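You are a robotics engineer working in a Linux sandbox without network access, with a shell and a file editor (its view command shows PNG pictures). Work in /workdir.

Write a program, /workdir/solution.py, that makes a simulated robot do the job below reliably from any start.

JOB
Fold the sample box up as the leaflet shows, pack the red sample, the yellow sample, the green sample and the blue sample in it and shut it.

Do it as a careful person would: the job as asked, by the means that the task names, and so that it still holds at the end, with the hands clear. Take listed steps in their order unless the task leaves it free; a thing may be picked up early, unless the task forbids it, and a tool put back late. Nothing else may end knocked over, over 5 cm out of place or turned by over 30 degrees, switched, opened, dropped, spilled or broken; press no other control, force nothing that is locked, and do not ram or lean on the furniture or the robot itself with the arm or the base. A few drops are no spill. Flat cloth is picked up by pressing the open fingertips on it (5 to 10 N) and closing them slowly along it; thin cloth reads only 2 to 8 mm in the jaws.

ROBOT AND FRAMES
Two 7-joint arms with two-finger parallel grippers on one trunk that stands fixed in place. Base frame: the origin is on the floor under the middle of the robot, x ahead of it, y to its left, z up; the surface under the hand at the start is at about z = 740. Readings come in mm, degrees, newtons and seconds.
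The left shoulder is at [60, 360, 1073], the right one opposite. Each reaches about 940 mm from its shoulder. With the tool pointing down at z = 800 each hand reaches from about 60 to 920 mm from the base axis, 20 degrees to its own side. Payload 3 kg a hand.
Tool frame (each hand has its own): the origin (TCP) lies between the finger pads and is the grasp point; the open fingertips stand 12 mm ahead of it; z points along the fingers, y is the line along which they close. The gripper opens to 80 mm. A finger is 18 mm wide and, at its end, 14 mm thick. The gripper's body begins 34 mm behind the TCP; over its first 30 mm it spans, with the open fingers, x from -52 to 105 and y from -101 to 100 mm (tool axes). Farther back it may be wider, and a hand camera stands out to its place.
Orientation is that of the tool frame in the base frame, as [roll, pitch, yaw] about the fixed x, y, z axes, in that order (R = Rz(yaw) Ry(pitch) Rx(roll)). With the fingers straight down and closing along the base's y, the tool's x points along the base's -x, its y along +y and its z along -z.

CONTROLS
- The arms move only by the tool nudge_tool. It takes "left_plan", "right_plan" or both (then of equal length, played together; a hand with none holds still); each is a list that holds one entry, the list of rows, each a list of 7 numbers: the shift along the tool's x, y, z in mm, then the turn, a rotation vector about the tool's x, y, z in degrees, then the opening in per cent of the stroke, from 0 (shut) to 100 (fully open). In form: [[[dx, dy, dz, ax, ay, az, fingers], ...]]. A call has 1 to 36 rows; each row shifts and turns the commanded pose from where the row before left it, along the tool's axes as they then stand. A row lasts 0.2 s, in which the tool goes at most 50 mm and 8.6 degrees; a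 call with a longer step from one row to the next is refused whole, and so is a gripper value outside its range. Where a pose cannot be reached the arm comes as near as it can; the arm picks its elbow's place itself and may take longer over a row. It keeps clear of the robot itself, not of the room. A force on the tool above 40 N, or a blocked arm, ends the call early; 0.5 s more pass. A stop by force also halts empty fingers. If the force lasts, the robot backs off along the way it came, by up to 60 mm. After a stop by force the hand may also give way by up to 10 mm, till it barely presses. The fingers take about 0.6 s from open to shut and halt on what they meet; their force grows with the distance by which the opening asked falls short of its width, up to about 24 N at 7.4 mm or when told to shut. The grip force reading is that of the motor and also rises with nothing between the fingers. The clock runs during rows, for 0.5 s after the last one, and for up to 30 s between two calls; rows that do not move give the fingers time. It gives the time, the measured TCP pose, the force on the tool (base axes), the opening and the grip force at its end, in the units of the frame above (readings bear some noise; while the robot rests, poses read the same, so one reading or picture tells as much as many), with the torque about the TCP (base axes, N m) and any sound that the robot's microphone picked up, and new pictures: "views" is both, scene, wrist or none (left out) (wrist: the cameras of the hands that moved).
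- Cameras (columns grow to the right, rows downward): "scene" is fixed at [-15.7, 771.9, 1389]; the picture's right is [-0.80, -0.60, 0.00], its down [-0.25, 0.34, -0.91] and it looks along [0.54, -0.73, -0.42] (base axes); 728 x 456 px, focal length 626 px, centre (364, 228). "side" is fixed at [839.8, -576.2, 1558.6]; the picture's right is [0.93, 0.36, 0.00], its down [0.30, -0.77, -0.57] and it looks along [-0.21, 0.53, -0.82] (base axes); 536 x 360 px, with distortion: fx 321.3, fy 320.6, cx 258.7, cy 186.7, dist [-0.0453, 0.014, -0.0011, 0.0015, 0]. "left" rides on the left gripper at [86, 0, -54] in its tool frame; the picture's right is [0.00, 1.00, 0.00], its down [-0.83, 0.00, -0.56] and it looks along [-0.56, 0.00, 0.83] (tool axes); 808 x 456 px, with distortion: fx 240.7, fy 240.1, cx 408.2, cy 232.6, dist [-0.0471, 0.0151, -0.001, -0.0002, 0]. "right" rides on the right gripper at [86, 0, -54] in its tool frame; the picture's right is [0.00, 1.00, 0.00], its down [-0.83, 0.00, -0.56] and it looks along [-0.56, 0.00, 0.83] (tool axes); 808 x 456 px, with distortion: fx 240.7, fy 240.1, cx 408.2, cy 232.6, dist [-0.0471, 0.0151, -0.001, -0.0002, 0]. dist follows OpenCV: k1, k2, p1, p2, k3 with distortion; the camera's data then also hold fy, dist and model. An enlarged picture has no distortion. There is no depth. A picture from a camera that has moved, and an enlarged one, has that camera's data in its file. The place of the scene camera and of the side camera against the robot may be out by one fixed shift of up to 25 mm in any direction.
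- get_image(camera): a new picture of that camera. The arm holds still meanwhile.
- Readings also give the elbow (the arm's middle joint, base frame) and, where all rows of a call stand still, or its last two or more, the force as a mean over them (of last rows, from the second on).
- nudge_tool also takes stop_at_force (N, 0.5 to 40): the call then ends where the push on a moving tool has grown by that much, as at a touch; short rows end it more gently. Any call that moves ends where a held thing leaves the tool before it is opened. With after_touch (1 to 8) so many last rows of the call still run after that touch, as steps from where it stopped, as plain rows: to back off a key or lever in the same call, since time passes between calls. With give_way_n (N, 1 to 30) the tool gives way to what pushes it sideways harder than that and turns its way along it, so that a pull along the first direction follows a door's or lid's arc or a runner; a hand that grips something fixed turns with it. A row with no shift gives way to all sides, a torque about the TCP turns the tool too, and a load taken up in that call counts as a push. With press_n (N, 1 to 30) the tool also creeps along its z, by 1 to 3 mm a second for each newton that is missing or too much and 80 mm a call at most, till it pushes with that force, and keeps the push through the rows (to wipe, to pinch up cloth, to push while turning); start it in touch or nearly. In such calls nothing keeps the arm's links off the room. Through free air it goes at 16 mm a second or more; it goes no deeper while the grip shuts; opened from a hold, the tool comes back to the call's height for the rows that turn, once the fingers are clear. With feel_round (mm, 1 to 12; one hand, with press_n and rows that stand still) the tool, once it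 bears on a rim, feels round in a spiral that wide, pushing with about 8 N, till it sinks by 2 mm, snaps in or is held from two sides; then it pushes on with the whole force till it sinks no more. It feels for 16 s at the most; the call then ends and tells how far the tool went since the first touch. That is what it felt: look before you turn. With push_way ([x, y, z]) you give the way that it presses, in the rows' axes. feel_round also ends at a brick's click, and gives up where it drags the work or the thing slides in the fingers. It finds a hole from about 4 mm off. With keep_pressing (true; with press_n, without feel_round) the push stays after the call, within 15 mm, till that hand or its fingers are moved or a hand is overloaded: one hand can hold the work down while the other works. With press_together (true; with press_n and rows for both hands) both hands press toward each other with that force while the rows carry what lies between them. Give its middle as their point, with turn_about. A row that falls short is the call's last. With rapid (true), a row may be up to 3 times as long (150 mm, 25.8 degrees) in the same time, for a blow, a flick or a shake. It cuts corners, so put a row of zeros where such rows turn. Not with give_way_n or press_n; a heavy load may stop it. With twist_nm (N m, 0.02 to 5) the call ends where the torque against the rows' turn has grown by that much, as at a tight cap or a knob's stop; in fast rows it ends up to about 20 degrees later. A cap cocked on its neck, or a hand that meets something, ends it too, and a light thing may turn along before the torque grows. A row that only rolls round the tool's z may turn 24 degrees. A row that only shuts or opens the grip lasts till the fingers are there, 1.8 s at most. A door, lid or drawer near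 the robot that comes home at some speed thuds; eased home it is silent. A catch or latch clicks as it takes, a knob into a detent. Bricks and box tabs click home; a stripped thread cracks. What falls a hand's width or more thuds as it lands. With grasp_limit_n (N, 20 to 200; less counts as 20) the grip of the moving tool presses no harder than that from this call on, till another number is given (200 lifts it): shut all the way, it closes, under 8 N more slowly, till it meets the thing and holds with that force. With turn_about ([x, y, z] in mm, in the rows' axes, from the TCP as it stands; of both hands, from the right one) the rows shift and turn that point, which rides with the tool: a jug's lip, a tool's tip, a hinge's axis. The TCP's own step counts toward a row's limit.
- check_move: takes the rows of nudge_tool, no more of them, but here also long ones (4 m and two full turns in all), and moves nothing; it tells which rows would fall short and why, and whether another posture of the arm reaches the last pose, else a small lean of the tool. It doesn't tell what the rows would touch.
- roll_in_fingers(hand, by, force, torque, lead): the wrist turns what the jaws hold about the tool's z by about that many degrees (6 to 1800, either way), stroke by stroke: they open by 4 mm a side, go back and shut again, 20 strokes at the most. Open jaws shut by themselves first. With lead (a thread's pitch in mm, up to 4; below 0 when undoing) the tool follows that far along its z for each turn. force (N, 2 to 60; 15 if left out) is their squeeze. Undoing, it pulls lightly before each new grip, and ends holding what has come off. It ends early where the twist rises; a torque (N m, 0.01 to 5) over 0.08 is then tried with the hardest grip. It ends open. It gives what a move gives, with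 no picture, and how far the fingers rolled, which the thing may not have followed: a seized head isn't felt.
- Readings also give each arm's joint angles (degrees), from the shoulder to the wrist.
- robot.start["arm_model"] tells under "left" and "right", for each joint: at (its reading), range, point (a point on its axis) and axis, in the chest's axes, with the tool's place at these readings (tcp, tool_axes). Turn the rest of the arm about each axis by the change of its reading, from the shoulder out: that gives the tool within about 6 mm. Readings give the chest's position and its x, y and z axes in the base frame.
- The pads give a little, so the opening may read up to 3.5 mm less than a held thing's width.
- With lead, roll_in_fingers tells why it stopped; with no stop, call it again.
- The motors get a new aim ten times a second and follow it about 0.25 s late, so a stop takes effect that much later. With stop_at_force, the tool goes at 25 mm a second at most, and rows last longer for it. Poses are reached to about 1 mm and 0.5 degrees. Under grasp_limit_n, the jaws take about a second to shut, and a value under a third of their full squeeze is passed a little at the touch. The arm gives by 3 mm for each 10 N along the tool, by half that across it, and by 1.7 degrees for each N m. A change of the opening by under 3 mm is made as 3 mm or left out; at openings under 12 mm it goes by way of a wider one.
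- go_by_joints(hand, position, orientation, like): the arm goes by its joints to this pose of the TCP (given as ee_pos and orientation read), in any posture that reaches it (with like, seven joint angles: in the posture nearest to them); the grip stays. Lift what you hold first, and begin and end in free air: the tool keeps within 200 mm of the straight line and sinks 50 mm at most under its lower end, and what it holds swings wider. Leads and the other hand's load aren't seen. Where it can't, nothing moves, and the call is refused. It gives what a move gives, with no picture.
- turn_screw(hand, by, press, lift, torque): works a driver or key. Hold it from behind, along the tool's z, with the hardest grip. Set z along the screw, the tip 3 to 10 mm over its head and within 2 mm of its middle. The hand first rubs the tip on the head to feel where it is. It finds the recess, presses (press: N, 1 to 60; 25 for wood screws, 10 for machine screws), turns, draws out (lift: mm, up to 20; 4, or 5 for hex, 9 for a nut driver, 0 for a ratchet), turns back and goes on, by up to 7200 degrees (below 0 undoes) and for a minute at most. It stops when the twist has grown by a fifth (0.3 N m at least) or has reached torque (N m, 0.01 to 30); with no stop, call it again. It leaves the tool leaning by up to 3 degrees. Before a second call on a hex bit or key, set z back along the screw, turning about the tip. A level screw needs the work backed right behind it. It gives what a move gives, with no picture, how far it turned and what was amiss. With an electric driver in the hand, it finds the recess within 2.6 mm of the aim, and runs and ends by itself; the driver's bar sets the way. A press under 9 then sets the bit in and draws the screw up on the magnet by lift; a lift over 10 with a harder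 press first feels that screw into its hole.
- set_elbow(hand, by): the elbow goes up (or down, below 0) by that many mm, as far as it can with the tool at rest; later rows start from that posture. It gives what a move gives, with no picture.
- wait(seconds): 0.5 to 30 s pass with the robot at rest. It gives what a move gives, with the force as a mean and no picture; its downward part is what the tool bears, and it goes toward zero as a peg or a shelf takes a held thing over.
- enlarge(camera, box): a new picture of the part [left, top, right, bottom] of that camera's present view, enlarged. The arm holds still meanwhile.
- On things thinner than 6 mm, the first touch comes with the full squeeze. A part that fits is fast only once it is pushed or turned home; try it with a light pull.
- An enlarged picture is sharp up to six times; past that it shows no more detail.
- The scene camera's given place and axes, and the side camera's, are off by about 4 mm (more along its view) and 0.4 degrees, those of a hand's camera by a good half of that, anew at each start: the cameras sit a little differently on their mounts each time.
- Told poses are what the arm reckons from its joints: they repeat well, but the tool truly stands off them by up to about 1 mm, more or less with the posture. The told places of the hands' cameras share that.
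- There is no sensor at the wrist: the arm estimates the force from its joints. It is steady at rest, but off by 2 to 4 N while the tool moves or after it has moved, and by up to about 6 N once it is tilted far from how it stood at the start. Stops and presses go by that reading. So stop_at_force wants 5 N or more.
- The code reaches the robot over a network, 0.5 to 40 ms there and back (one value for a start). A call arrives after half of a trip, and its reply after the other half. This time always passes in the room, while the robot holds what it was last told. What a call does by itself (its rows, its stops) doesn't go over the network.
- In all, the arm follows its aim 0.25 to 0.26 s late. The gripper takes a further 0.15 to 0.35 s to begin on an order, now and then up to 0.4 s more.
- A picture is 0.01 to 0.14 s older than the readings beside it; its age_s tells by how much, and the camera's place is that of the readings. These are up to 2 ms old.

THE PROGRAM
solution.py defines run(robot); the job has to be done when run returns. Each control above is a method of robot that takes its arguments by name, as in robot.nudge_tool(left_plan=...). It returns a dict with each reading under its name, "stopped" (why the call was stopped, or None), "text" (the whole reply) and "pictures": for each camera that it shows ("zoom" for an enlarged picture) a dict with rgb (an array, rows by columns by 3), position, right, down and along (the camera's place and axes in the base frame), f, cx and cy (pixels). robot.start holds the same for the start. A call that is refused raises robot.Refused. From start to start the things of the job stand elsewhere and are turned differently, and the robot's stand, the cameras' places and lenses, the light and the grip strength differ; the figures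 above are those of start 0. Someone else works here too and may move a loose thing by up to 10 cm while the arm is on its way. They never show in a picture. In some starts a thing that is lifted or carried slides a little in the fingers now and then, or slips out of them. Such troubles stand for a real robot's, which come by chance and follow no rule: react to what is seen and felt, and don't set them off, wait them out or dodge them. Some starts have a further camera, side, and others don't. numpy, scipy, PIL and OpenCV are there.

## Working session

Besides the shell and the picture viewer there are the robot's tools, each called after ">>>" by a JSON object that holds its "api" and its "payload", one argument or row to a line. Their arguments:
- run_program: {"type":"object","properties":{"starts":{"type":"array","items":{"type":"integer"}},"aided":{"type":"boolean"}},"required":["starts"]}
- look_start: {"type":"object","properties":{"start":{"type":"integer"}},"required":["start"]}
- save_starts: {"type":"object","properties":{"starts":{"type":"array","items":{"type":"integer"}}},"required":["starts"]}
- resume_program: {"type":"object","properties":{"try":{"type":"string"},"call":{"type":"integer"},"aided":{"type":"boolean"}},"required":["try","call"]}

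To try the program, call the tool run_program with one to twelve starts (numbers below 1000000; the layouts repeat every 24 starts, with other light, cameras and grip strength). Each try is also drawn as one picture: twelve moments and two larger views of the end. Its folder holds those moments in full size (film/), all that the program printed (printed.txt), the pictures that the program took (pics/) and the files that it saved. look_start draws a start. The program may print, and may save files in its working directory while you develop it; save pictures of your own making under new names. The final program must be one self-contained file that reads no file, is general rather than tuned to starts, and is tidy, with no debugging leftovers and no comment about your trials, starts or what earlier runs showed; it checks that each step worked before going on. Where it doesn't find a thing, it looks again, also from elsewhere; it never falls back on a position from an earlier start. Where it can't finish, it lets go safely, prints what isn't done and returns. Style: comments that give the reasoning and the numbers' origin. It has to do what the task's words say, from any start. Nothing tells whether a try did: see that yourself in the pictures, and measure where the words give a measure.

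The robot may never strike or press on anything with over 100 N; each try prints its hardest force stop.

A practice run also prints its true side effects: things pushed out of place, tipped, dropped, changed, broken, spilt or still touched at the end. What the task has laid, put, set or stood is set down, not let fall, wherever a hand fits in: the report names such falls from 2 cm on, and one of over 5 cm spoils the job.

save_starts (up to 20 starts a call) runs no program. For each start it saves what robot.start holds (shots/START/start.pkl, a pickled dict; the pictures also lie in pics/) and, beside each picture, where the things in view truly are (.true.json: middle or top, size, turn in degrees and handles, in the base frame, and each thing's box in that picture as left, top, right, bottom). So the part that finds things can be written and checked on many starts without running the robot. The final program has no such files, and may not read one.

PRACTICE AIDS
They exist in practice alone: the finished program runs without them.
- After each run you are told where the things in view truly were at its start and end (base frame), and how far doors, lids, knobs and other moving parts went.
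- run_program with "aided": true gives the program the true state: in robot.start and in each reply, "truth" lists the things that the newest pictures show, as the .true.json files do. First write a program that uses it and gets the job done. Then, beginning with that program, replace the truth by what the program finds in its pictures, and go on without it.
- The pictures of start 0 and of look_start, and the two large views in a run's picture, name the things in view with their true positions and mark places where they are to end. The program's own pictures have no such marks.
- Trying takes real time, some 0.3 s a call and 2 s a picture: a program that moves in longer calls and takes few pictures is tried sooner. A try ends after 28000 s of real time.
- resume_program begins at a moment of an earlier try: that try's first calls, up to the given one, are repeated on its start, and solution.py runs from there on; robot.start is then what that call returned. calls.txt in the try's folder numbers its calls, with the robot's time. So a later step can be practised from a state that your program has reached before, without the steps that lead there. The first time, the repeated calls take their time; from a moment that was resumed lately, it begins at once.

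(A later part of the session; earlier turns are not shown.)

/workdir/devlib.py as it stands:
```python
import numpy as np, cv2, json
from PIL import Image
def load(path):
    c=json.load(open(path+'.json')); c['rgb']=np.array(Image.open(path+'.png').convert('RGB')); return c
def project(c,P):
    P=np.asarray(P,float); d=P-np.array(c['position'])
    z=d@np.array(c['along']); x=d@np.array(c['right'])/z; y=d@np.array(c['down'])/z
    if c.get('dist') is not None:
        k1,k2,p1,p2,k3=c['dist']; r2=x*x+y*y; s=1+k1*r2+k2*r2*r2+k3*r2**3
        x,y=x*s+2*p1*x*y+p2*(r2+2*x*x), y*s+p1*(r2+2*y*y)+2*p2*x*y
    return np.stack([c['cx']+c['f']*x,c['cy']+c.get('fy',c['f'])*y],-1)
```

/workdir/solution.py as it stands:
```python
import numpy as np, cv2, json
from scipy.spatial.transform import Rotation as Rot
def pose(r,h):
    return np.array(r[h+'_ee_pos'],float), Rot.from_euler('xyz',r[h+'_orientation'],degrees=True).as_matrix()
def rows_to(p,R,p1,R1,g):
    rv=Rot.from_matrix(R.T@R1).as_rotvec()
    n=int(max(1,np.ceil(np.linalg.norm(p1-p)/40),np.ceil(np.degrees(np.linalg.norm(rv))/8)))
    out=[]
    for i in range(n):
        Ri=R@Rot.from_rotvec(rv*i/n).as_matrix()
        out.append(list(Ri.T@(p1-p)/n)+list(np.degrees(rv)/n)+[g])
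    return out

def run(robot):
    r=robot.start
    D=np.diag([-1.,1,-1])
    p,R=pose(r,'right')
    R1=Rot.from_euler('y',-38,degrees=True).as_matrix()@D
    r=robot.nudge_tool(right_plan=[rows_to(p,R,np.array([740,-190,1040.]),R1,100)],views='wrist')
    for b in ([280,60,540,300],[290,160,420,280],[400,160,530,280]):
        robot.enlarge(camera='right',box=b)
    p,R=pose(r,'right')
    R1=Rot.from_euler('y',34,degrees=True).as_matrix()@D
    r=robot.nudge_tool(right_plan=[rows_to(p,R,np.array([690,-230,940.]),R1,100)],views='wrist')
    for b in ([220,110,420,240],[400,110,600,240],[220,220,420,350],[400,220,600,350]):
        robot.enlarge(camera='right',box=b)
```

View /workdir/v/blank.png

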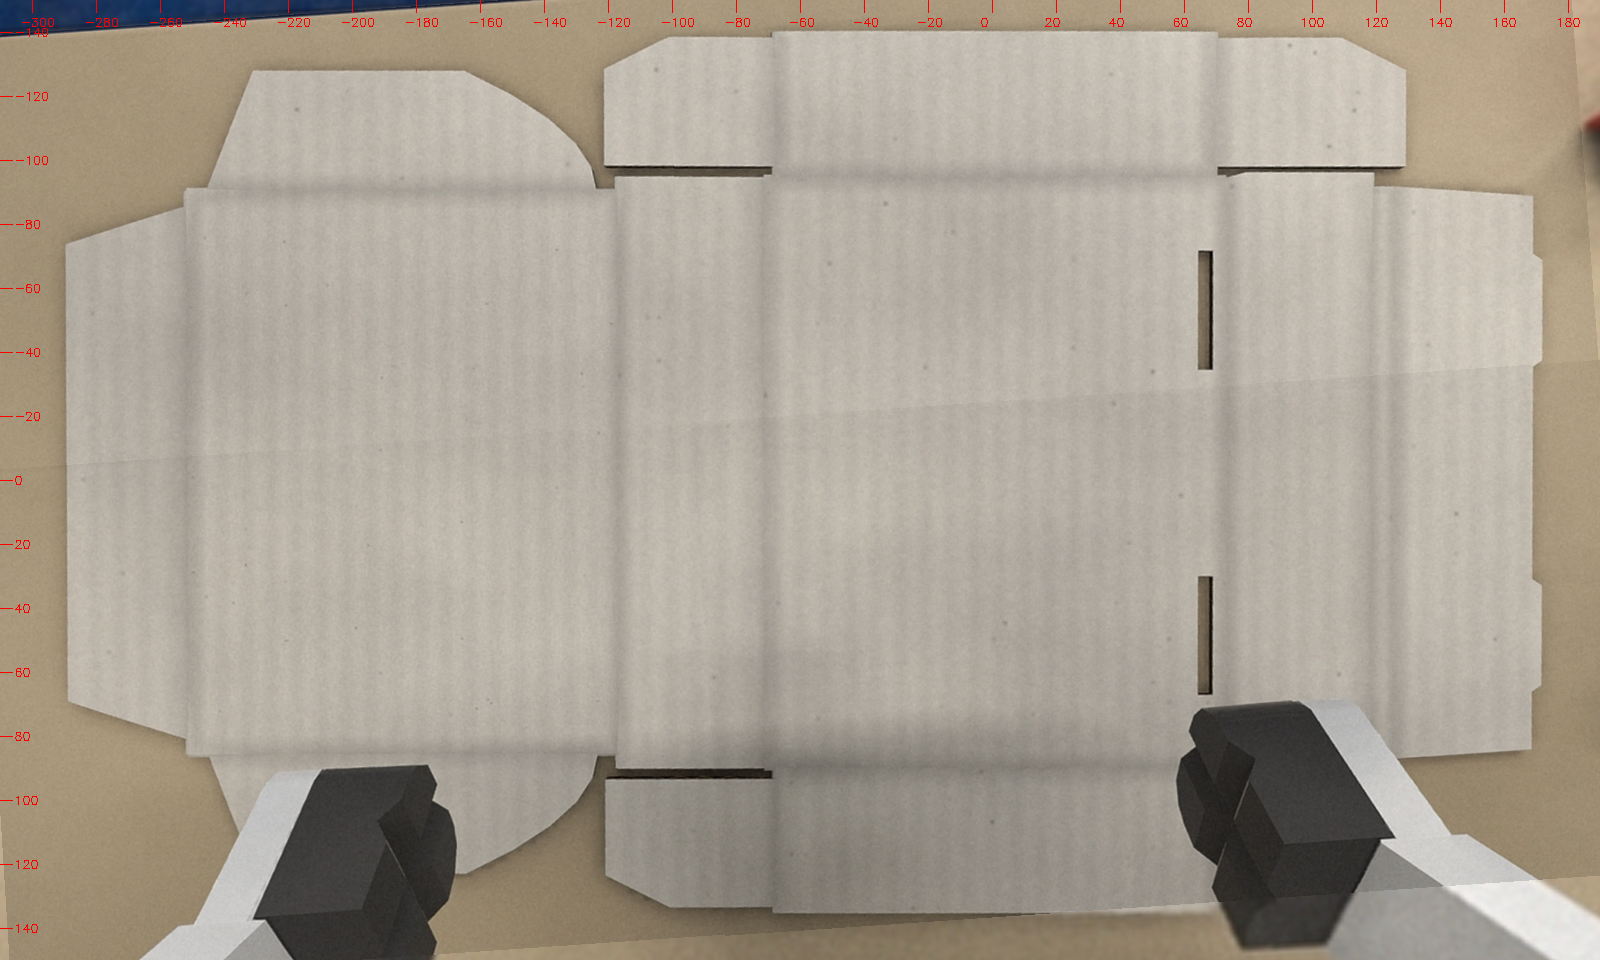

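```bash
cd /workdir; pip list 2>/dev/null | head -40; which gcc g++ cc
cat > lib0.py <<'E'
import numpy as np, cv2, json
from scipy.spatial.transform import Rotation as Rot
np.set_printoptions(precision=1,suppress=True,linewidth=200)
def A(*x): return np.array(x,float)
def unit(v): v=np.asarray(v,float); return v/np.linalg.norm(v)
def rot(axis,deg): return Rot.from_rotvec(unit(axis)*np.radians(deg)).as_matrix()
def frame(z,x=None,y=None):
    z=unit(z)
    if x is not None:
        x=unit(np.asarray(x,float)-z*np.dot(x,z)); y=np.cross(z,x)
    else:
        y=unit(np.asarray(y,float)-z*np.dot(y,z)); x=np.cross(y,z)
    return np.stack([x,y,z],1)
X,Y,Z=np.eye(3)
DOWN=np.diag([-1.,1,-1])
def pose(r,h):
    return np.array(r[h+'_ee_pos'],float), Rot.from_euler('xyz',r[h+'_orientation'],degrees=True).as_matrix()
def rows_to(p,R,p1,R1,g,step=40,n=1):
    rv=Rot.from_matrix(R.T@R1).as_rotvec()
    n=int(max(n,np.ceil(np.linalg.norm(p1-p)/step),np.ceil(np.degrees(np.linalg.norm(rv))/8)))
    out=[]
    for i in range(n):
        Ri=R@Rot.from_rotvec(rv*i/n).as_matrix()
        out.append([float(x) for x in list(Ri.T@(p1-p)/n)+list(np.degrees(rv)/n)+[g]])
    return out
E
cat lib0.py > solution.py; cat >> solution.py <<'E'
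def show(r,h,tag=''):
    print(tag,r['t'],r[h+'_ee_pos'],r[h+'_orientation'],'F',r[h+'_ft_force'],'w',r[h+'_width'],r['stopped'])
def run(robot):
    r=robot.start
    # look at the right hand with the left camera
    p,R=pose(r,'right'); pl,Rl=pose(r,'left')
    r=robot.nudge_tool(right_plan=[rows_to(p,R,A(560,-60,960),DOWN,100)])
    r=robot.nudge_tool(left_plan=[rows_to(pl,Rl,A(560,150,1000),rot(X,-40)@rot(Z,-90)@DOWN,100)],views='both')
    print(r['text'])
    robot.enlarge(camera='scene',box=[200,60,460,260])
    p,R=pose(r,'right')
    r=robot.nudge_tool(right_plan=[rows_to(p,R,A(560,-60,960),rot(Z,-90)@DOWN,0)],views='both')
    robot.get_image(camera='left')
    robot.enlarge(camera='scene',box=[200,60,460,260])
    show(r,'right')
    for i in range(3):
        r=robot.nudge_tool(right_plan=[[[0,0,0,0,0,0,0]]]); show(r,'right','zero')
    for i in range(3):
        r=robot.nudge_tool(right_plan=[[[0.5,0,0,0,0,0,0]]]); show(r,'right','half')
    p,R=pose(r,'right')
    r=robot.nudge_tool(right_plan=[rows_to(p,R,A(620,-200,770),DOWN,0)]); show(r,'right')
    r=robot.nudge_tool(right_plan=[[[0,0,2,0,0,0,0]]*12],stop_at_force=6); show(r,'right','touch')
    print(r['text'])
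    for i in range(3):
        r=robot.nudge_tool(right_plan=[[[0,0,0,0,0,0,0]]*2]); show(r,'right','zero')
    for i in range(4):
        r=robot.nudge_tool(right_plan=[[[0,0,1,0,0,0,0]]+[[0]*7]*2]); show(r,'right','one')
    for i in range(3):
        r=robot.nudge_tool(right_plan=[[[0,0,0,0,0,0,0]]*2]); show(r,'right','zero')
    r=robot.nudge_tool(right_plan=[[[0,0,0,0,0,0,0]]*3],press_n=8); show(r,'right','press')
    print(r['text'])
    r=robot.nudge_tool(right_plan=[[[5,0,0,0,0,0,0]]*4],press_n=8); show(r,'right','drag')
    print(r['truth'][0])
    r=robot.nudge_tool(right_plan=[[[0,0,0,0,0,0,0]]*3],press_n=8,keep_pressing=True); show(r,'right','press')
    r=robot.wait(seconds=2); show(r,'right','wait')
    r=robot.nudge_tool(right_plan=[[[0,0,-20,0,0,0,0]]*2],views='scene'); show(r,'right','up')
    print(r['truth'][0])
    p,R=pose(r,'right')
    c=robot.check_move(right_plan=[[[0,300,0,0,0,0,0],[0,0,-100,0,0,0,0]]]); print(c)
E
```

```text
which: no gcc in (/usr/local/sbin:/usr/local/bin:/usr/sbin:/usr/bin:/sbin:/bin)
which: no g++ in (/usr/local/sbin:/usr/local/bin:/usr/sbin:/usr/bin:/sbin:/bin)
which: no cc in (/usr/local/sbin:/usr/local/bin:/usr/sbin:/usr/bin:/sbin:/bin)
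```

>>> {"api": "run_program", "payload": {
  "starts": [0],
  "aided": true
}}

```text
start 0: the program ran to its end; ended at 35 s after 30 calls; force stops 0; side effects: none; picture: runs/005_start0/film.png
truly, at the start (base frame, mm): sample box middle [660.0, -165.0, 741.0], turned 176.0 degrees; red sample middle [561.0, 61.0, 755.0], turned 115.0 degrees; sample box inside top [660.0, -167.0, 743.0], turned 176.0 degrees; yellow sample middle [805.0, 85.0, 755.0], turned 39.0 degrees; green sample middle [733.0, 71.0, 755.0], turned -105.0 degrees; blue sample middle [659.0, 139.0, 755.0], turned -146.0 degrees; sample box back wall middle [653.0, -260.0, 741.0], turned to -0.0 degrees (shut 90.0, open 0.0); sample box right back ear middle [540.0, -251.0, 741.0], turned to 0.0 degrees (shut 90.0, open 0.0); sample box lid middle [647.0, -348.0, 741.0], turned to 0.0 degrees (shut 90.0, open 0.0); sample box right lid wing middle [543.0, -344.0, 741.0], turned to 0.0 degrees (shut 90.0, open 0.0); sample box right side middle [546.0, -158.0, 741.0], turned to 0.0 degrees (shut 90.0, open 0.0); sample box left back ear middle [767.0, -267.0, 741.0], turned to 0.0 degrees (shut 90.0, open 0.0); sample box lid flap middle [641.0, -433.0, 741.0], turned to 0.0 degrees (shut 90.0, open 0.0); sample box left lid wing middle [751.0, -358.0, 741.0], turned to 0.0 degrees (shut 90.0, open 0.0); sample box left side middle [774.0, -173.0, 741.0], turned to 0.0 degrees (shut 90.0, open 0.0); sample box front wall middle [667.0, -71.0, 741.0], turned to -0.0 degrees (shut 90.0, open 0.0)
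truly, at the end (base frame, mm): sample box middle [643.0, -166.0, 742.0], turned 176.0 degrees; red sample middle [561.0, 61.0, 755.0], turned 115.0 degrees; sample box inside top [643.0, -167.0, 743.0], turned 176.0 degrees; yellow sample middle [805.0, 85.0, 755.0], turned 39.0 degrees; green sample middle [733.0, 71.0, 755.0], turned -105.0 degrees; blue sample middle [659.0, 139.0, 755.0], turned -146.0 degrees; sample box back wall middle [637.0, -260.0, 742.0], turned to -0.0 degrees (shut 90.0, open 0.0); sample box right side middle [529.0, -158.0, 742.0], turned to 0.0 degrees (shut 90.0, open 0.0); sample box right back ear middle [523.0, -252.0, 742.0], turned to 0.0 degrees (shut 90.0, open 0.0); sample box front wall middle [649.0, -72.0, 742.0], turned to 0.0 degrees (shut 90.0, open 0.0); sample box lid middle [631.0, -349.0, 742.0], turned to -0.0 degrees (shut 90.0, open 0.0); sample box right front ear middle [536.0, -62.0, 742.0], turned to 0.0 degrees (shut 90.0, open 0.0); sample box left side middle [757.0, -173.0, 742.0], turned to 0.0 degrees (shut 90.0, open 0.0); sample box wall top middle [651.0, -46.0, 742.0], turned to -0.0 degrees (shut 90.0, open 0.0); sample box right lid wing middle [527.0, -344.0, 742.0], turned to 0.0 degrees (shut 90.0, open 0.0); sample box left back ear middle [750.0, -267.0, 742.0], turned to 0.0 degrees (shut 90.0, open 0.0)
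truly, parts that move: sample box back wall turns from 90 (shut) to 0 (open) degrees: -0 at the start, -0 to -0 on the way, -0 at the end; sample box right back ear turns from 90 (shut) to 0 (open) degrees: 0 at the start, 0 to 0 on the way, 0 at the end; sample box lid turns from 90 (shut) to 0 (open) degrees: 0 at the start, 0 to 0 on the way, -0 at the end; sample box right lid wing turns from 90 (shut) to 0 (open) degrees: 0 at the start, 0 to 0 on the way, 0 at the end; sample box right side turns from 90 (shut) to 0 (open) degrees: 0 at the start, 0 to 0 on the way, 0 at the end; sample box left back ear turns from 90 (shut) to 0 (open) degrees: 0 at the start, 0 to 0 on the way, 0 at the end; sample box lid flap turns from 90 (shut) to 0 (open) degrees: 0 at the start, 0 to 0 on the way, 0 at the end; sample box left lid wing turns from 90 (shut) to 0 (open) degrees: 0 at the start, 0 to 0 on the way, 0 at the end
3.0, -167.0, 743.0], 'size': [156.0, 106.0], 'yaw': 176.0}, {'name': 'yellow sample', 'centre': [805.0, 85.0, 755.0], 'size': [72.0, 25.0, 31.0], 'yaw': 39.0, 'tilt': 0, 'foot_top_z': [740.0, 771.0]}, {'name': 'green sample', 'centre': [733.0, 71.0, 755.0], 'size': [72.0, 25.0, 31.0], 'yaw': -105.0, 'tilt': 0, 'foot_top_z': [740.0, 771.0]}, {'name': 'blue sample', 'centre': [659.0, 139.0, 755.0], 'size': [72.0, 25.0, 31.0], 'yaw': -146.0, 'tilt': 0, 'foot_top_z': [740.0, 771.0]}, {'name': 'sample box back wall', 'centre': [637.0, -260.0, 742.0], 'moves': 'turns', 'axis': [-1.0, 0.07, 0.0], 'pivot': [638.0, -237.0, 742.0], 'now': -0.0, 'shut_open': [90.0, 0.0]}, {'name': 'sample box right side', 'centre': [529.0, -158.0, 742.0], 'moves': 'turns', 'axis': [0.07, 1.0, 0.0], 'pivot': [552.0, -160.0, 742.0], 'now': 0.0, 'shut_open': [90.0, 0.0]}, {'name': 'sample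 box right back ear', 'centre': [523.0, -252.0, 742.0], 'handles': [[526.0, -271.0, 742.0]], 'moves': 'turns', 'axis': [-1.0, 0.07, 0.0], 'pivot': [524.0, -226.0, 742.0], 'now': 0.0, 'shut_open': [90.0, 0.0]}, {'name': 'sample box front wall', 'centre': [649.0, -72.0, 742.0], 'moves': 'turns', 'axis': [1.0, -0.07, 0.0], 'pivot': [648.0, -94.0, 741.0], 'now': 0.0, 'shut_open': [90.0, 0.0]}, {'name': 'sample box lid', 'centre': [631.0, -349.0, 742.0], 'moves': 'turns', 'axis': [-1.0, 0.07, 0.0], 'pivot': [635.0, -282.0, 742.0], 'now': -0.0, 'shut_open': [90.0, 0.0]}, {'name': 'sample box right front ear', 'centre': [536.0, -62.0, 742.0], 'handles': [[541.0, -40.0, 742.0]], 'moves': 'turns', 'axis': [1.0, -0.07, 0.0], 'pivot': [533.0, -90.0, 742.0], 'now': 0.0, 'shut_open': [90.0, 0.0]}, {'name': 'sample box left side', 'centre': [757.0, -173.0, 742.0], 'moves': 'turns', 'axis': [-0.07, -1.0, 0.0], 'pivot': [734.0, -172.0, 742.0], 'now': 0.0, 'shut_open': [90.0, 0.0]}, {'name': 'sample box right lid wing', 'centre': [527.0, -344.0, 742.0], 'handles': [[514.0, -354.0, 742.0]], 'moves': 'turns', 'axis': [0.07, 1.0, 0.0], 'pivot': [544.0, -343.0, 742.0], 'now': 0.0, 'shut_open': [90.0, 0.0]}, {'name': 'sample box wall top', 'centre': [651.0, -46.0, 742.0], 'moves': 'turns', 'axis': [1.0, -0.07, 0.0], 'pivot': [651.0, -49.0, 742.0], 'now': -0.0, 'shut_open': [90.0, 0.0]}, {'name': 'sample box left back ear', 'centre': [750.0, -267.0, 742.0], 'handles': [[740.0, -285.0, 742.0]], 'moves': 'turns', 'axis': [-1.0, 0.07, 0.0], 'pivot': [753.0, -241.0, 742.0], 'now': 0.0, 'shut_open': [90.0, 0.0]}], 'pictures': {}}
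```

```bash
cd /workdir; cut -c1-260 runs/005_start0/printed.txt; ls runs/005_start0/pics/*.png; python3 -c "
import importlib
for m in ['mujoco','numba','matplotlib','torch','skimage','sklearn','pybullet','trimesh']:
    try: importlib.import_module(m); print(m,'yes')
    except Exception as e: print(m,'no')
"
```

```text
t: 4.9
left_ee_pos: [559.8, 150.0, 1000.1]
left_orientation: [180.0, 40.0, 89.8]
left_ft_force: [-1.0, 0.9, -0.5]
left_moment: [0.06, 0.3, 0.16]
left_width: 80.0
left_gripper_force: 0.0
left_joint angles: [15.3, 2.6, -1.4, 130.8, 54.1, 50.5, -113.6]
left_elbow: [153.9, 336.1, 1385.1]
right_ee_pos: [559.4, -60.3, 960.0]
right_orientation: [-180.0, 0.0, -180.0]
right_ft_force: [0.5, 1.1, 1.0]
right_moment: [-0.08, 0.02, -0.04]
right_width: 80.0
right_gripper_force: 0.0
right_joint angles: [18.2, 13.7, 13.2, 118.4, -4.2, 48.3, 33.8]
right_elbow: [199.0, -293.9, 1361.0]
left joints allow a turn about the tool's z of: [90.0, -230.0]
chest position: [-0.2, 0.1, 1073.1]
chest axes: [[1.0, 0.0, 0.0002], [0.0, 1.0, 0.0], [-0.0002, 0.0, 1.0]]
 8.1 [559.8, -59.4, 959.7] [180.0, 0.0, 89.9] F [0.4, -0.5, -1.6] w 0.0 None
zero 8.9 [560.3, -60.0, 959.6] [180.0, 0.0, 90.0] F [0.2, -0.6, -1.6] w 0.0 None
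zero 9.7 [560.2, -60.0, 959.6] [180.0, 0.0, 90.0] F [0.2, -0.6, -1.6] w 0.0 None
zero 10.4 [560.2, -60.0, 959.6] [180.0, 0.0, 90.0] F [0.2, -0.6, -1.6] w 0.0 None
half 11.1 [560.2, -60.0, 959.6] [180.0, 0.0, 90.0] F [0.2, -0.6, -1.6] w 0.0 None
half 11.8 [560.5, -58.6, 959.7] [180.0, 0.0, 90.0] F [-0.2, -0.9, -1.7] w 0.0 None
half 12.6 [560.4, -58.7, 959.7] [180.0, 0.0, 90.0] F [-0.2, -0.9, -1.6] w 0.0 None
 15.5 [619.5, -199.0, 769.8] [179.7, -0.1, -179.8] F [-1.3, 0.5, -0.7] w 0.0 None
touch 18.1 [620.3, -199.5, 755.5] [179.8, -0.1, 179.8] F [-0.6, -0.7, -0.2] w 0.0 stopped in row 11 (right hand): the force on the tool changed by as much as was asked; the commanded pose now lies on the row's line, as far along as the tool got
t: 18.1
left_ee_pos: [560.0, 149.9, 1000.0]
left_orientation: [-179.8, 39.9, 90.1]
left_ft_force: [-1.1, 1.5, -0.6]
left_moment: [0.02, -0.12, 0.29]
left_width: 80.0
left_gripper_force: 0.0
left_joint angles: [15.3, 2.6, -1.4, 130.8, 54.1, 50.4, -113.4]
left_elbow: [153.9, 336.1, 1385.1]
right_ee_pos: [620.3, -199.5, 755.5]
right_orientation: [179.8, -0.1, 179.8]
right_ft_force: [-0.6, -0.7, -0.2]
right_moment: [-0.01, -0.22, 0.03]
right_width: 0.0
right_gripper_force: 18.8
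right_joint angles: [13.3, 37.3, 2.4, 117.6, -2.9, 25.2, 18.0]
right_elbow: [309.1, -297.9, 1275.0]
right joints allow a turn about the tool's z of: [140.0, -260.0]
chest position: [-0.0, 0.1, 1073.1]
chest axes: [[1.0, 0.0, 0.0], [0.0, 1.0, 0.0], [0.0, 0.0, 1.0]]
stopped in row 11 (right hand): the force on the tool changed by as much as was asked; the commanded pose now lies on the row's line, as far along as the tool got
zero 19.1 [620.2, -199.5, 755.5] [179.8, -0.1, 179.8] F [-0.6, -0.8, -0.3] w 0.0 None
zero 20.0 [620.2, -199.5, 755.5] [179.8, -0.1, 179.8] F [-0.6, -0.9, -0.3] w 0.0 None
zero 20.9 [620.2, -199.5, 755.5] [179.8, -0.1, 179.8] F [-0.6, -0.9, -0.4] w 0.0 None
one 22.1 [620.3, -199.5, 755.4] [179.8, -0.1, 179.8] F [-1.1, -0.9, 1.9] w 0.0 None
one 23.2 [620.2, -199.5, 755.4] [179.7, 0.1, 179.9] F [0.2, 0.2, 3.4] w 0.0 None
one 24.3 [620.2, -199.5, 755.4] [179.7, 0.1, 179.9] F [-0.7, -0.1, 5.6] w 0.0 None
one 25.4 [620.2, -199.5, 755.4] [179.7, 0.1, 179.9] F [-1.7, -0.4, 7.9] w 0.0 None
zero 26.4 [620.2, -199.5, 755.4] [179.7, 0.1, 179.9] F [-1.8, -0.4, 7.8] w 0.0 None
zero 27.3 [620.3, -199.5, 755.4] [179.7, 0.1, 179.9] F [-1.7, -0.4, 7.8] w 0.0 None
zero 28.2 [620.3, -199.5, 755.4] [179.7, 0.1, 179.9] F [-1.7, -0.5, 7.9] w 0.0 None
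press 29.4 [620.3, -199.5, 755.4] [179.7, 0.1, 179.9] F [-1.7, -0.5, 7.8] w 0.0 None
t: 29.4
left_ee_pos: [559.8, 150.0, 1000.1]
left_orientation: [-179.8, 39.9, 90.1]
left_ft_force: [-0.9, 1.5, -0.8]
left_mean force: [-1.05, 1.57, -0.71]
left_moment: [0.01, -0.1, 0.27]
left_width: 80.0
left_gripper_force: 0.0
left_joint angles: [15.3, 2.6, -1.4, 130.8, 54.1, 50.4, -113.4]
left_elbow: [153.9, 336.1, 1385.1]
right_ee_pos: [620.3, -199.5, 755.4]
right_orientation: [179.7, 0.1, 179.9]
right_ft_force: [-1.7, -0.5, 7.8]
right_mean force: [-1.71, -0.47, 7.86]
right_moment: [-0.01, -0.2, 0.0]
right_width: 0.0
right_gripper_force: 18.6
right_joint angles: [13.3, 37.3, 2.4, 117.6, -2.9, 25.0, 18.0]
right_elbow: [309.1, -298.0, 1273.9]
right joints allow a turn about the tool's z of: [140.0, -260.0]
chest position: [-0.2, 0.2, 1073.1]
chest axes: [[1.0, 0.0, 0.0002], [0.0, 1.0, -0.0001], [-0.0002, 0.0001, 1.0]]
drag 30.7 [602.1, -200.0, 755.2] [179.8, 0.2, 179.8] F [2.4, -2.3, 5.8] w 0.0 None
{'name': 'sample box', 'centre': [643.0, -166.0, 741.0], 'size': [183.0, 143.0, 3.0], 'yaw': 176.0, 'tilt': 0, 'foot_top_z': [740.0, 743.0]}
press 31.8 [602.0, -200.0, 755.1] [179.7, 0.2, 179.8] F [1.7, -1.5, 8.7] w 0.0 None
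wait 34.4 [601.9, -200.0, 755.1] [179.7, 0.2, 179.8] F [1.5, -1.5, 8.7] w 0.0 None
up 35.3 [599.6, -199.8, 790.2] [-180.0, -0.1, 179.8] F [1.5, -1.8, -3.1] w 0.0 None
{'name': 'sample box', 'centre': [643.0, -166.0, 742.0], 'size': [183.0, 143.0, 3.0], 'yaw': 176.0, 'tilt': 0, 'foot_top_z': [740.0, 743.0]}
{'stopped': None, 'text': 'right hand would fall short: row 1, 2 (row 1: the arm would meet the other arm; short by 20.0 mm and 0.0 degrees; no clear posture reaches the last pose from here; it does with the tool turned by [0.0, 15.0, 0.0] degrees about the ba
runs/005_start0/pics/000_left.png
runs/005_start0/pics/000_right.png
runs/005_start0/pics/000_scene.png
runs/005_start0/pics/000_side.png
runs/005_start0/pics/002_left.png
runs/005_start0/pics/002_scene.png
runs/005_start0/pics/003_zoom.png
runs/005_start0/pics/004_right.png
runs/005_start0/pics/004_scene.png
runs/005_start0/pics/005_left.png
runs/005_start0/pics/006_zoom.png
runs/005_start0/pics/033_scene.png
mujoco yes
numba no
matplotlib no
torch no
skimage no
sklearn no
pybullet no
trimesh no
```

```bash
cd /workdir; python3 -c "
import mujoco; print(mujoco.__version__)
from PIL import Image
a=[Image.open(f'runs/005_start0/pics/{n}.png') for n in ('002_left','005_left','003_zoom','006_zoom')]
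W=Image.new('RGB',(1616,912))
for i,x in enumerate(a): W.paste(x,((i%2)*808,(i//2)*456))
W.save('v/hand.png')
"
```

```text
3.10.0
```

View /workdir/v/hand.png

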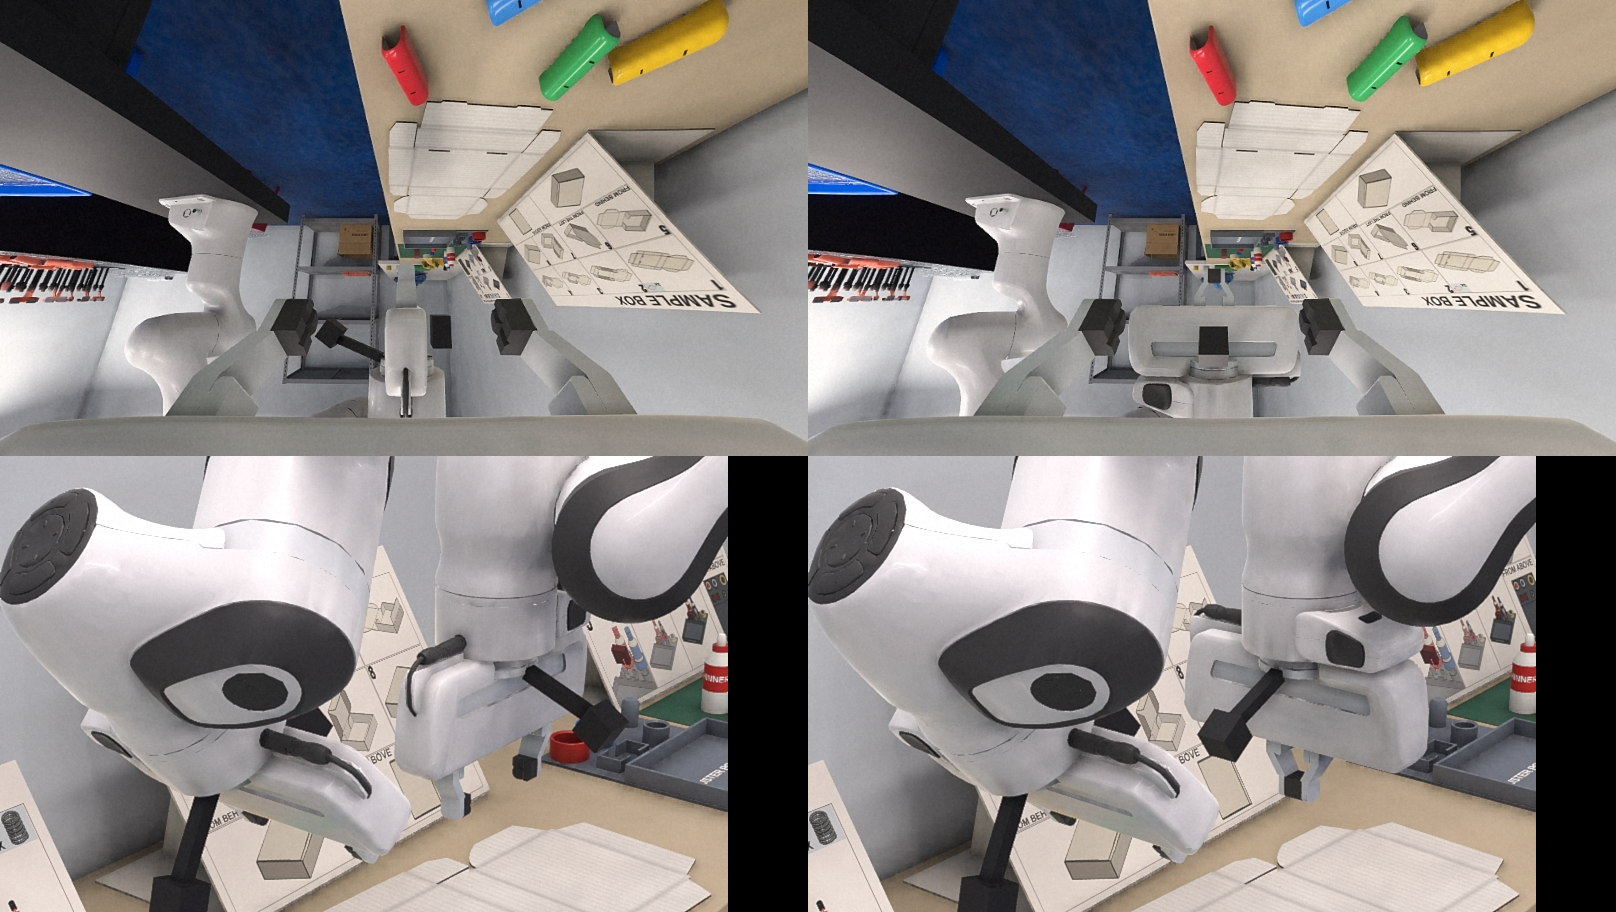

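```bash
cd /workdir; cat >> lib0.py <<'E'
class Rig:
    def __init__(s,robot):
        s.robot=robot; s.r=robot.start; s.cmd={h:pose(s.r,h) for h in ('left','right')}
        s.g={h:float(np.clip(s.r[h+'_width']/0.8,0,100)) for h in ('left','right')}; s.T={}; s.note(s.r)
    def note(s,r):
        if 'left_ee_pos' in r: s.r=r
        for t in r.get('truth') or []: s.T[t['name'].replace('sample box ','')]=dict(t,t=s.r['t'])
        return r
    def go(s,step=40,n=1,hold=0,**kw):
        """left/right = list of (p,R[,g]) waypoints"""
        W={h:kw.pop(h) for h in ('left','right') if h in kw}
        W={h:(w if isinstance(w,list) else [w]) for h,w in W.items()}
        m=max(len(w) for w in W.values()); rows={h:[] for h in W}; cur={h:s.cmd[h] for h in W}
        for i in range(m):
            tg={}
            for h,w in W.items():
                q=w[min(i,len(w)-1)]
                if len(q)>2: s.g[h]=float(q[2])
                tg[h]=(cur[h][0] if q[0] is None else np.asarray(q[0],float),cur[h][1] if q[1] is None else q[1])
            k=max(len(rows_to(*cur[h],*tg[h],0,step,n)) for h in W)
            for h in W: rows[h]+=rows_to(*cur[h],*tg[h],s.g[h],step,k); cur[h]=tg[h]
        for h in W: rows[h]+=[[0.]*6+[s.g[h]]]*hold
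        N=len(rows[h]); p0={h:s.cmd[h] for h in W}
        views=kw.pop('views',None)
        for a in range(0,N,36):
            k2=dict(kw); 
            if views and a+36>=N: k2['views']=views
            r=s.note(s.robot.nudge_tool(**{h+'_plan':[rows[h][a:a+36]] for h in W},**k2))
            if r['stopped']: break
        for h in W:
            p,R=pose(r,h)
            if r['stopped'] or 'press_n' in kw: s.cmd[h]=(p,R)
            else:
                s.cmd[h]=cur[h]
                e=np.linalg.norm(p-cur[h][0]); ea=np.degrees(np.linalg.norm(Rot.from_matrix(R.T@cur[h][1]).as_rotvec()))
                if e>6 or ea>3: print('  !! off',h,round(e,1),round(ea,1),r['text'].split('\n')[-1][:250])
        if r['stopped'] and 'stop_at_force' not in kw: print('  !! stopped',r['stopped'])
        return r
    def F(s,h): return A(*s.r[h+'_ft_force'])
    def p(s,h): return pose(s.r,h)[0]
    def ang(s):
        sh={'right side':'RS','left side':'LS','right front ear':'RFE','left front ear':'LFE','right back ear':'RBE','left back ear':'LBE','front wall':'FW','wall top':'WT','inner wall':'IW','back wall':'BW','lid':'LID','lid flap':'FL','right lid wing':'RW','left lid wing':'LW'}
        b=s.T['sample box']
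        return ' '.join(f"{v}{s.T[k]['now']:.0f}" for k,v in sh.items() if k in s.T and s.T[k]['t']==s.r['t'] and abs(s.T[k]['now'])>0.5)+f" box{b['centre']} y{b['yaw']} t{b['tilt']}"
    def show(s,tag,*hs):
        print(tag,s.r['t'],*[f"{h[0]}{s.p(h)} F{s.F(h)} w{s.r[h+'_width']}" for h in hs],s.ang() if s.T else '')
    def box(s):
        b=s.T['sample box']; s.B=rot(Z,b['yaw']-180); s.C=A(b['centre'][0],b['centre'][1],740)
    def P(s,u,v,z): return s.C+s.B@A(u,v,z)
    def pic(s,c): return s.note(s.robot.get_image(camera=c))
    def zoom(s,c,box): return s.robot.enlarge(camera=c,box=box)
E
cat lib0.py > solution.py; cat >> solution.py <<'E'
def run(robot):
    g=Rig(robot); g.box()
    Rl=rot(X,-56)@rot(Z,-90)@DOWN
    pl=A(600,190,1000)-Rl@A(86,0,-54)+A(0,-60,-40)
    g.go(right=(A(600,-120,930),DOWN,0))
    g.go(left=(pl,Rl,100),views='wrist')
    g.zoom('left',[328,187,488,277]); g.zoom('left',[208,187,608,412])
    g.go(right=(A(600,-120,930),rot(Z,90)@DOWN,0))
    g.zoom('left',[328,187,488,277]); g.zoom('left',[208,187,608,412])
    g.show('photo','left','right')
    RL=g.B@rot(X,-15)@rot(Z,-90)@DOWN; RR=g.B@rot(Z,90)@DOWN
    g.go(left=(g.P(0,150,150),RL,0))
    g.go(left=(g.P(-20,60,25),RL,0),right=(g.P(-160,-50,60),RR,0))
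    g.go(left=(g.P(-20,60,17),RL,0),right=(g.P(-160,-50,18),RR,0))
    g.go(left=(None,None),hold=3,press_n=10); g.show('hold','left')
    g.go(right=(g.P(-160,-50,10),RR),step=2,stop_at_force=5); g.show('table','right')
    z0=g.p('right')[2]-740+0.5
    g.go(right=(g.P(-160,-50,z0),RR),hold=2); g.show('table','right')
    for u in (-153,-152,-151,-150,-149,-148):
        g.go(right=(g.P(u,-50,z0),RR),hold=2); g.show(f'u{u}','right')
    g.pic('side'); g.pic('scene')
    r=-148+14+91.5
    for a in (10,20,30,45,60,75,90):
        g.go(right=(g.P(-91.5-14+r*np.cos(np.radians(a)),-50,z0-r*np.sin(np.radians(a))*(1 if a<60 else .8)),RR),step=3,hold=2); g.show(f'a{a}','right','left')
    g.pic('right'); g.pic('scene')
    g.go(right=(g.cmd['right'][0]+g.B@A(-50,0,0),RR),step=5,hold=2); g.show('back','right')
    g.note(robot.wait(seconds=5)); g.pic('right');g.show('wait','right')
E
```

```text
(no output)
```

>>> {"api": "run_program", "payload": {
  "starts": [0],
  "aided": true
}}

```text
start 0: the program ran to its end; ended at 44 s after 33 calls; force stops 0; side effects: sample box is still touched; picture: runs/006_start0/film.png
truly, at the start (base frame, mm): sample box middle [660.0, -165.0, 741.0], turned 176.0 degrees; red sample middle [561.0, 61.0, 755.0], turned 115.0 degrees; sample box inside top [660.0, -167.0, 743.0], turned 176.0 degrees; yellow sample middle [805.0, 85.0, 755.0], turned 39.0 degrees; green sample middle [733.0, 71.0, 755.0], turned -105.0 degrees; blue sample middle [659.0, 139.0, 755.0], turned -146.0 degrees; sample box back wall middle [653.0, -260.0, 741.0], turned to -0.0 degrees (shut 90.0, open 0.0); sample box right back ear middle [540.0, -251.0, 741.0], turned to 0.0 degrees (shut 90.0, open 0.0); sample box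 lid middle [647.0, -348.0, 741.0], turned to 0.0 degrees (shut 90.0, open 0.0); sample box right lid wing middle [543.0, -344.0, 741.0], turned to 0.0 degrees (shut 90.0, open 0.0); sample box right side middle [546.0, -158.0, 741.0], turned to 0.0 degrees (shut 90.0, open 0.0); sample box left back ear middle [767.0, -267.0, 741.0], turned to 0.0 degrees (shut 90.0, open 0.0); sample box lid flap middle [641.0, -433.0, 741.0], turned to 0.0 degrees (shut 90.0, open 0.0); sample box left lid wing middle [751.0, -358.0, 741.0], turned to 0.0 degrees (shut 90.0, open 0.0); sample box left side middle [774.0, -173.0, 741.0], turned to 0.0 degrees (shut 90.0, open 0.0); sample box front wall middle [667.0, -71.0, 741.0], turned to -0.0 degrees (shut 90.0, open 0.0)
truly, at the end (base frame, mm): sample box middle [662.0, -167.0, 742.0], turned 176.0 degrees; red sample middle [561.0, 61.0, 755.0], turned 115.0 degrees; sample box inside top [662.0, -169.0, 743.0], turned 176.0 degrees; yellow sample middle [805.0, 85.0, 755.0], turned 39.0 degrees; green sample middle [733.0, 71.0, 755.0], turned -105.0 degrees; blue sample middle [659.0, 139.0, 755.0], turned -146.0 degrees; sample box front wall middle [669.0, -73.0, 742.0], turned to 0.0 degrees (shut 90.0, open 0.0); sample box wall top middle [671.0, -47.0, 742.0], turned to -0.0 degrees (shut 90.0, open 0.0); sample box right back ear middle [542.0, -252.0, 742.0], turned to -0.0 degrees (shut 90.0, open 0.0); sample box right side middle [549.0, -159.0, 742.0], turned to 0.4 degrees (shut 90.0, open 0.0); sample box inner wall middle [673.0, -22.0, 742.0], turned to -0.0 degrees (shut 90.0, open 0.0); sample box right front ear middle [556.0, -62.0, 742.0], turned to 0.0 degrees (shut 90.0, open 0.0); sample box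 left front ear middle [783.0, -79.0, 742.0], turned to 0.0 degrees (shut 90.0, open 0.0); sample box left side middle [776.0, -175.0, 742.0], turned to 0.0 degrees (shut 90.0, open 0.0); sample box right lid wing middle [545.0, -345.0, 742.0], turned to 0.0 degrees (shut 90.0, open 0.0); sample box back wall middle [656.0, -261.0, 742.0], turned to -0.0 degrees (shut 90.0, open 0.0)
truly, parts that move: sample box back wall turns from 90 (shut) to 0 (open) degrees: -0 at the start, -0 to -0 on the way, -0 at the end; sample box right back ear turns from 90 (shut) to 0 (open) degrees: 0 at the start, 0 to 0 on the way, -0 at the end; sample box lid turns from 90 (shut) to 0 (open) degrees: 0 at the start, 0 to 0 on the way, 0 at the end; sample box right lid wing turns from 90 (shut) to 0 (open) degrees: 0 at the start, 0 to 0 on the way, 0 at the end; sample box right side turns from 90 (shut) to 0 (open) degrees: 0 at the start, 0 to 0.4 on the way, 0.4 at the end; sample box left back ear turns from 90 (shut) to 0 (open) degrees: 0 at the start, 0 to 0 on the way, 0 at the end; sample box lid flap turns from 90 (shut) to 0 (open) degrees: 0 at the start, 0 to 0 on the way, 0 at the end; sample box left lid wing turns from 90 (shut) to 0 (open) degrees: 0 at the start, 0 to 0 on the way, 0 at the end
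photo 7.6 l[ 600.3   37.  1001. ] F[-1.5  0.1  0.1] w80.0 r[ 599.7 -120.2  930.3] F[ 0.5 -0.3 -2.1] w0.0  box[660.0, -165.0, 741.0] y176.0 t0
hold 14.8 l[ 645.5 -105.6  756.8] F[-1.1  1.7  8.1] w0.0  box[661.0, -166.0, 742.0] y176.0 t0
table 16.3 r[ 496.9 -203.4  752.3] F[-0.6 -1.6 -0.7] w0.0  box[661.0, -166.0, 742.0] y176.0 t0
table 17.4 r[ 496.7 -205.   752.5] F[-0.1 -1.9 -1.6] w0.0  box[661.0, -167.0, 742.0] y176.0 t0
u-153 18.6 r[ 503.5 -204.7  752.4] F[-1.  -2.3 -1.3] w0.0  box[661.0, -167.0, 742.0] y176.0 t0
u-152 19.7 r[ 504.8 -204.7  752.6] F[-0.2 -2.  -1.3] w0.0  box[661.0, -167.0, 742.0] y176.0 t0
u-151 20.8 r[ 505.6 -204.9  752.6] F[-0.1 -2.1 -1.5] w0.0  box[661.0, -167.0, 742.0] y176.0 t0
u-150 22.0 r[ 507.  -205.2  752.5] F[-0.1 -1.8 -1.3] w0.0  box[661.0, -167.0, 742.0] y176.0 t0
u-149 23.1 r[ 507.1 -205.2  752.6] F[-0.1 -1.7 -1.2] w0.0  box[661.0, -167.0, 742.0] y176.0 t0
u-148 24.2 r[ 508.5 -205.4  752.7] F[-0.2 -2.1 -1.5] w0.0  box[661.0, -167.0, 742.0] y176.0 t0
a10 25.8 r[ 509.  -205.   760.2] F[-0.1 -1.8 -0.9] w0.0 l[ 645.5 -105.5  757. ] F[-0.8  1.1  0.7] w0.0  box[662.0, -167.0, 742.0] y176.0 t0
a20 27.3 r[ 511.2 -205.8  766.7] F[-0.2 -0.9 -1.3] w0.0 l[ 645.5 -105.5  757. ] F[-0.9  0.9  0.4] w0.0  box[662.0, -167.0, 742.0] y176.0 t0
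a30 28.9 r[ 513.7 -205.6  774.4] F[ 0.  -0.9 -2. ] w0.0 l[ 645.5 -105.5  757. ] F[-0.8  0.9  0.5] w0.0  box[662.0, -167.0, 742.0] y176.0 t0
a45 30.6 r[ 521.4 -206.   783.1] F[-1.2 -1.2 -1.4] w0.0 l[ 645.5 -105.6  757. ] F[-0.8  0.7  0.6] w0.0  box[662.0, -167.0, 742.0] y176.0 t0
a60 32.1 r[ 529.7 -206.4  782. ] F[-1.2 -2.3 -1.9] w0.0 l[ 645.5 -105.5  757. ] F[-0.9  0.8  0.5] w0.0  box[662.0, -167.0, 742.0] y176.0 t0
a75 33.9 r[ 540.2 -207.7  785.1] F[-1.  -1.2 -1.7] w0.0 l[ 645.5 -105.5  757. ] F[-0.9  0.6  0.6] w0.0  box[662.0, -167.0, 742.0] y176.0 t0
a90 35.6 r[ 550.8 -208.4  786.4] F[-0.1 -0.5 -2.2] w0.0 l[ 645.5 -105.5  757. ] F[-0.7  0.6  0.6] w0.0  box[662.0, -167.0, 742.0] y176.0 t0
back 38.6 r[ 500.6 -204.4  786.2] F[ 0.3 -1.1 -1.4] w0.0  box[662.0, -167.0, 742.0] y176.0 t0
wait 44.1 r[ 500.6 -204.5  786.1] F[ 0.3 -1.1 -1.4] w0.0  box[662.0, -167.0, 742.0] y176.0 t0
```

```bash
cd /workdir; ls runs/006_start0/pics/*.png; python3 - <<'E'
from devlib import *
import glob
fs=sorted(glob.glob('runs/006_start0/pics/*zoom.png'))
W=Image.new('RGB',(1616,912))
for i,f in enumerate(fs):
    c=load(f[:-4]); im=c['rgb'].copy(); print({k:v for k,v in c.items() if k!='rgb'})
    T=np.array([599.7,-120.2,930.3])
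    big=i%2
    for dz in (range(-40,160,20) if big else range(-20,60,10)):
        for dx in (range(-120,121,20) if big else range(-40,41,10)):
            q=project(c,T+[dx,0,dz])
            cv2.circle(im,(int(q[0]),int(q[1])),3 if dx==0 and dz==0 else 1,(255,0,0),-1)
    W.paste(Image.fromarray(im).rotate(180),((i%2)*808,(i//2)*456))
W.save('v/hand.png')
E
```

```text
runs/006_start0/pics/000_left.png
runs/006_start0/pics/000_right.png
runs/006_start0/pics/000_scene.png
runs/006_start0/pics/000_side.png
runs/006_start0/pics/002_left.png
runs/006_start0/pics/003_zoom.png
runs/006_start0/pics/004_zoom.png
runs/006_start0/pics/007_zoom.png
runs/006_start0/pics/008_zoom.png
runs/006_start0/pics/024_side.png
runs/006_start0/pics/025_scene.png
runs/006_start0/pics/034_right.png
runs/006_start0/pics/036_scene.png
runs/006_start0/pics/040_right.png
{'position': [601.4, 129.9, 960.0], 'right': [1.0, 0.0011, 0.0021], 'down': [-0.0021, 0.0071, 1.0], 'along': [0.0011, -1.0, 0.0071], 'f': 1205.5, 'cx': 404.9, 'cy': 230.4, 'age_s': 0.039}
{'position': [601.6, 129.6, 959.9], 'right': [1.0, 0.0006, 0.0022], 'down': [-0.0022, 0.0074, 1.0], 'along': [0.0006, -1.0, 0.0074], 'f': 468.0, 'cx': 404.1, 'cy': 91.0, 'age_s': 0.035}
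{'position': [601.3, 129.4, 960.0], 'right': [1.0, 0.0012, 0.0017], 'down': [-0.0017, 0.0071, 1.0], 'along': [0.0012, -1.0, 0.0071], 'f': 1205.5, 'cx': 404.9, 'cy': 230.4, 'age_s': 0.028}
{'position': [601.3, 129.4, 960.0], 'right': [1.0, 0.0012, 0.0017], 'down': [-0.0017, 0.0071, 1.0], 'along': [0.0012, -1.0, 0.0071], 'f': 468.0, 'cx': 404.1, 'cy': 91.0, 'age_s': 0.024}
```

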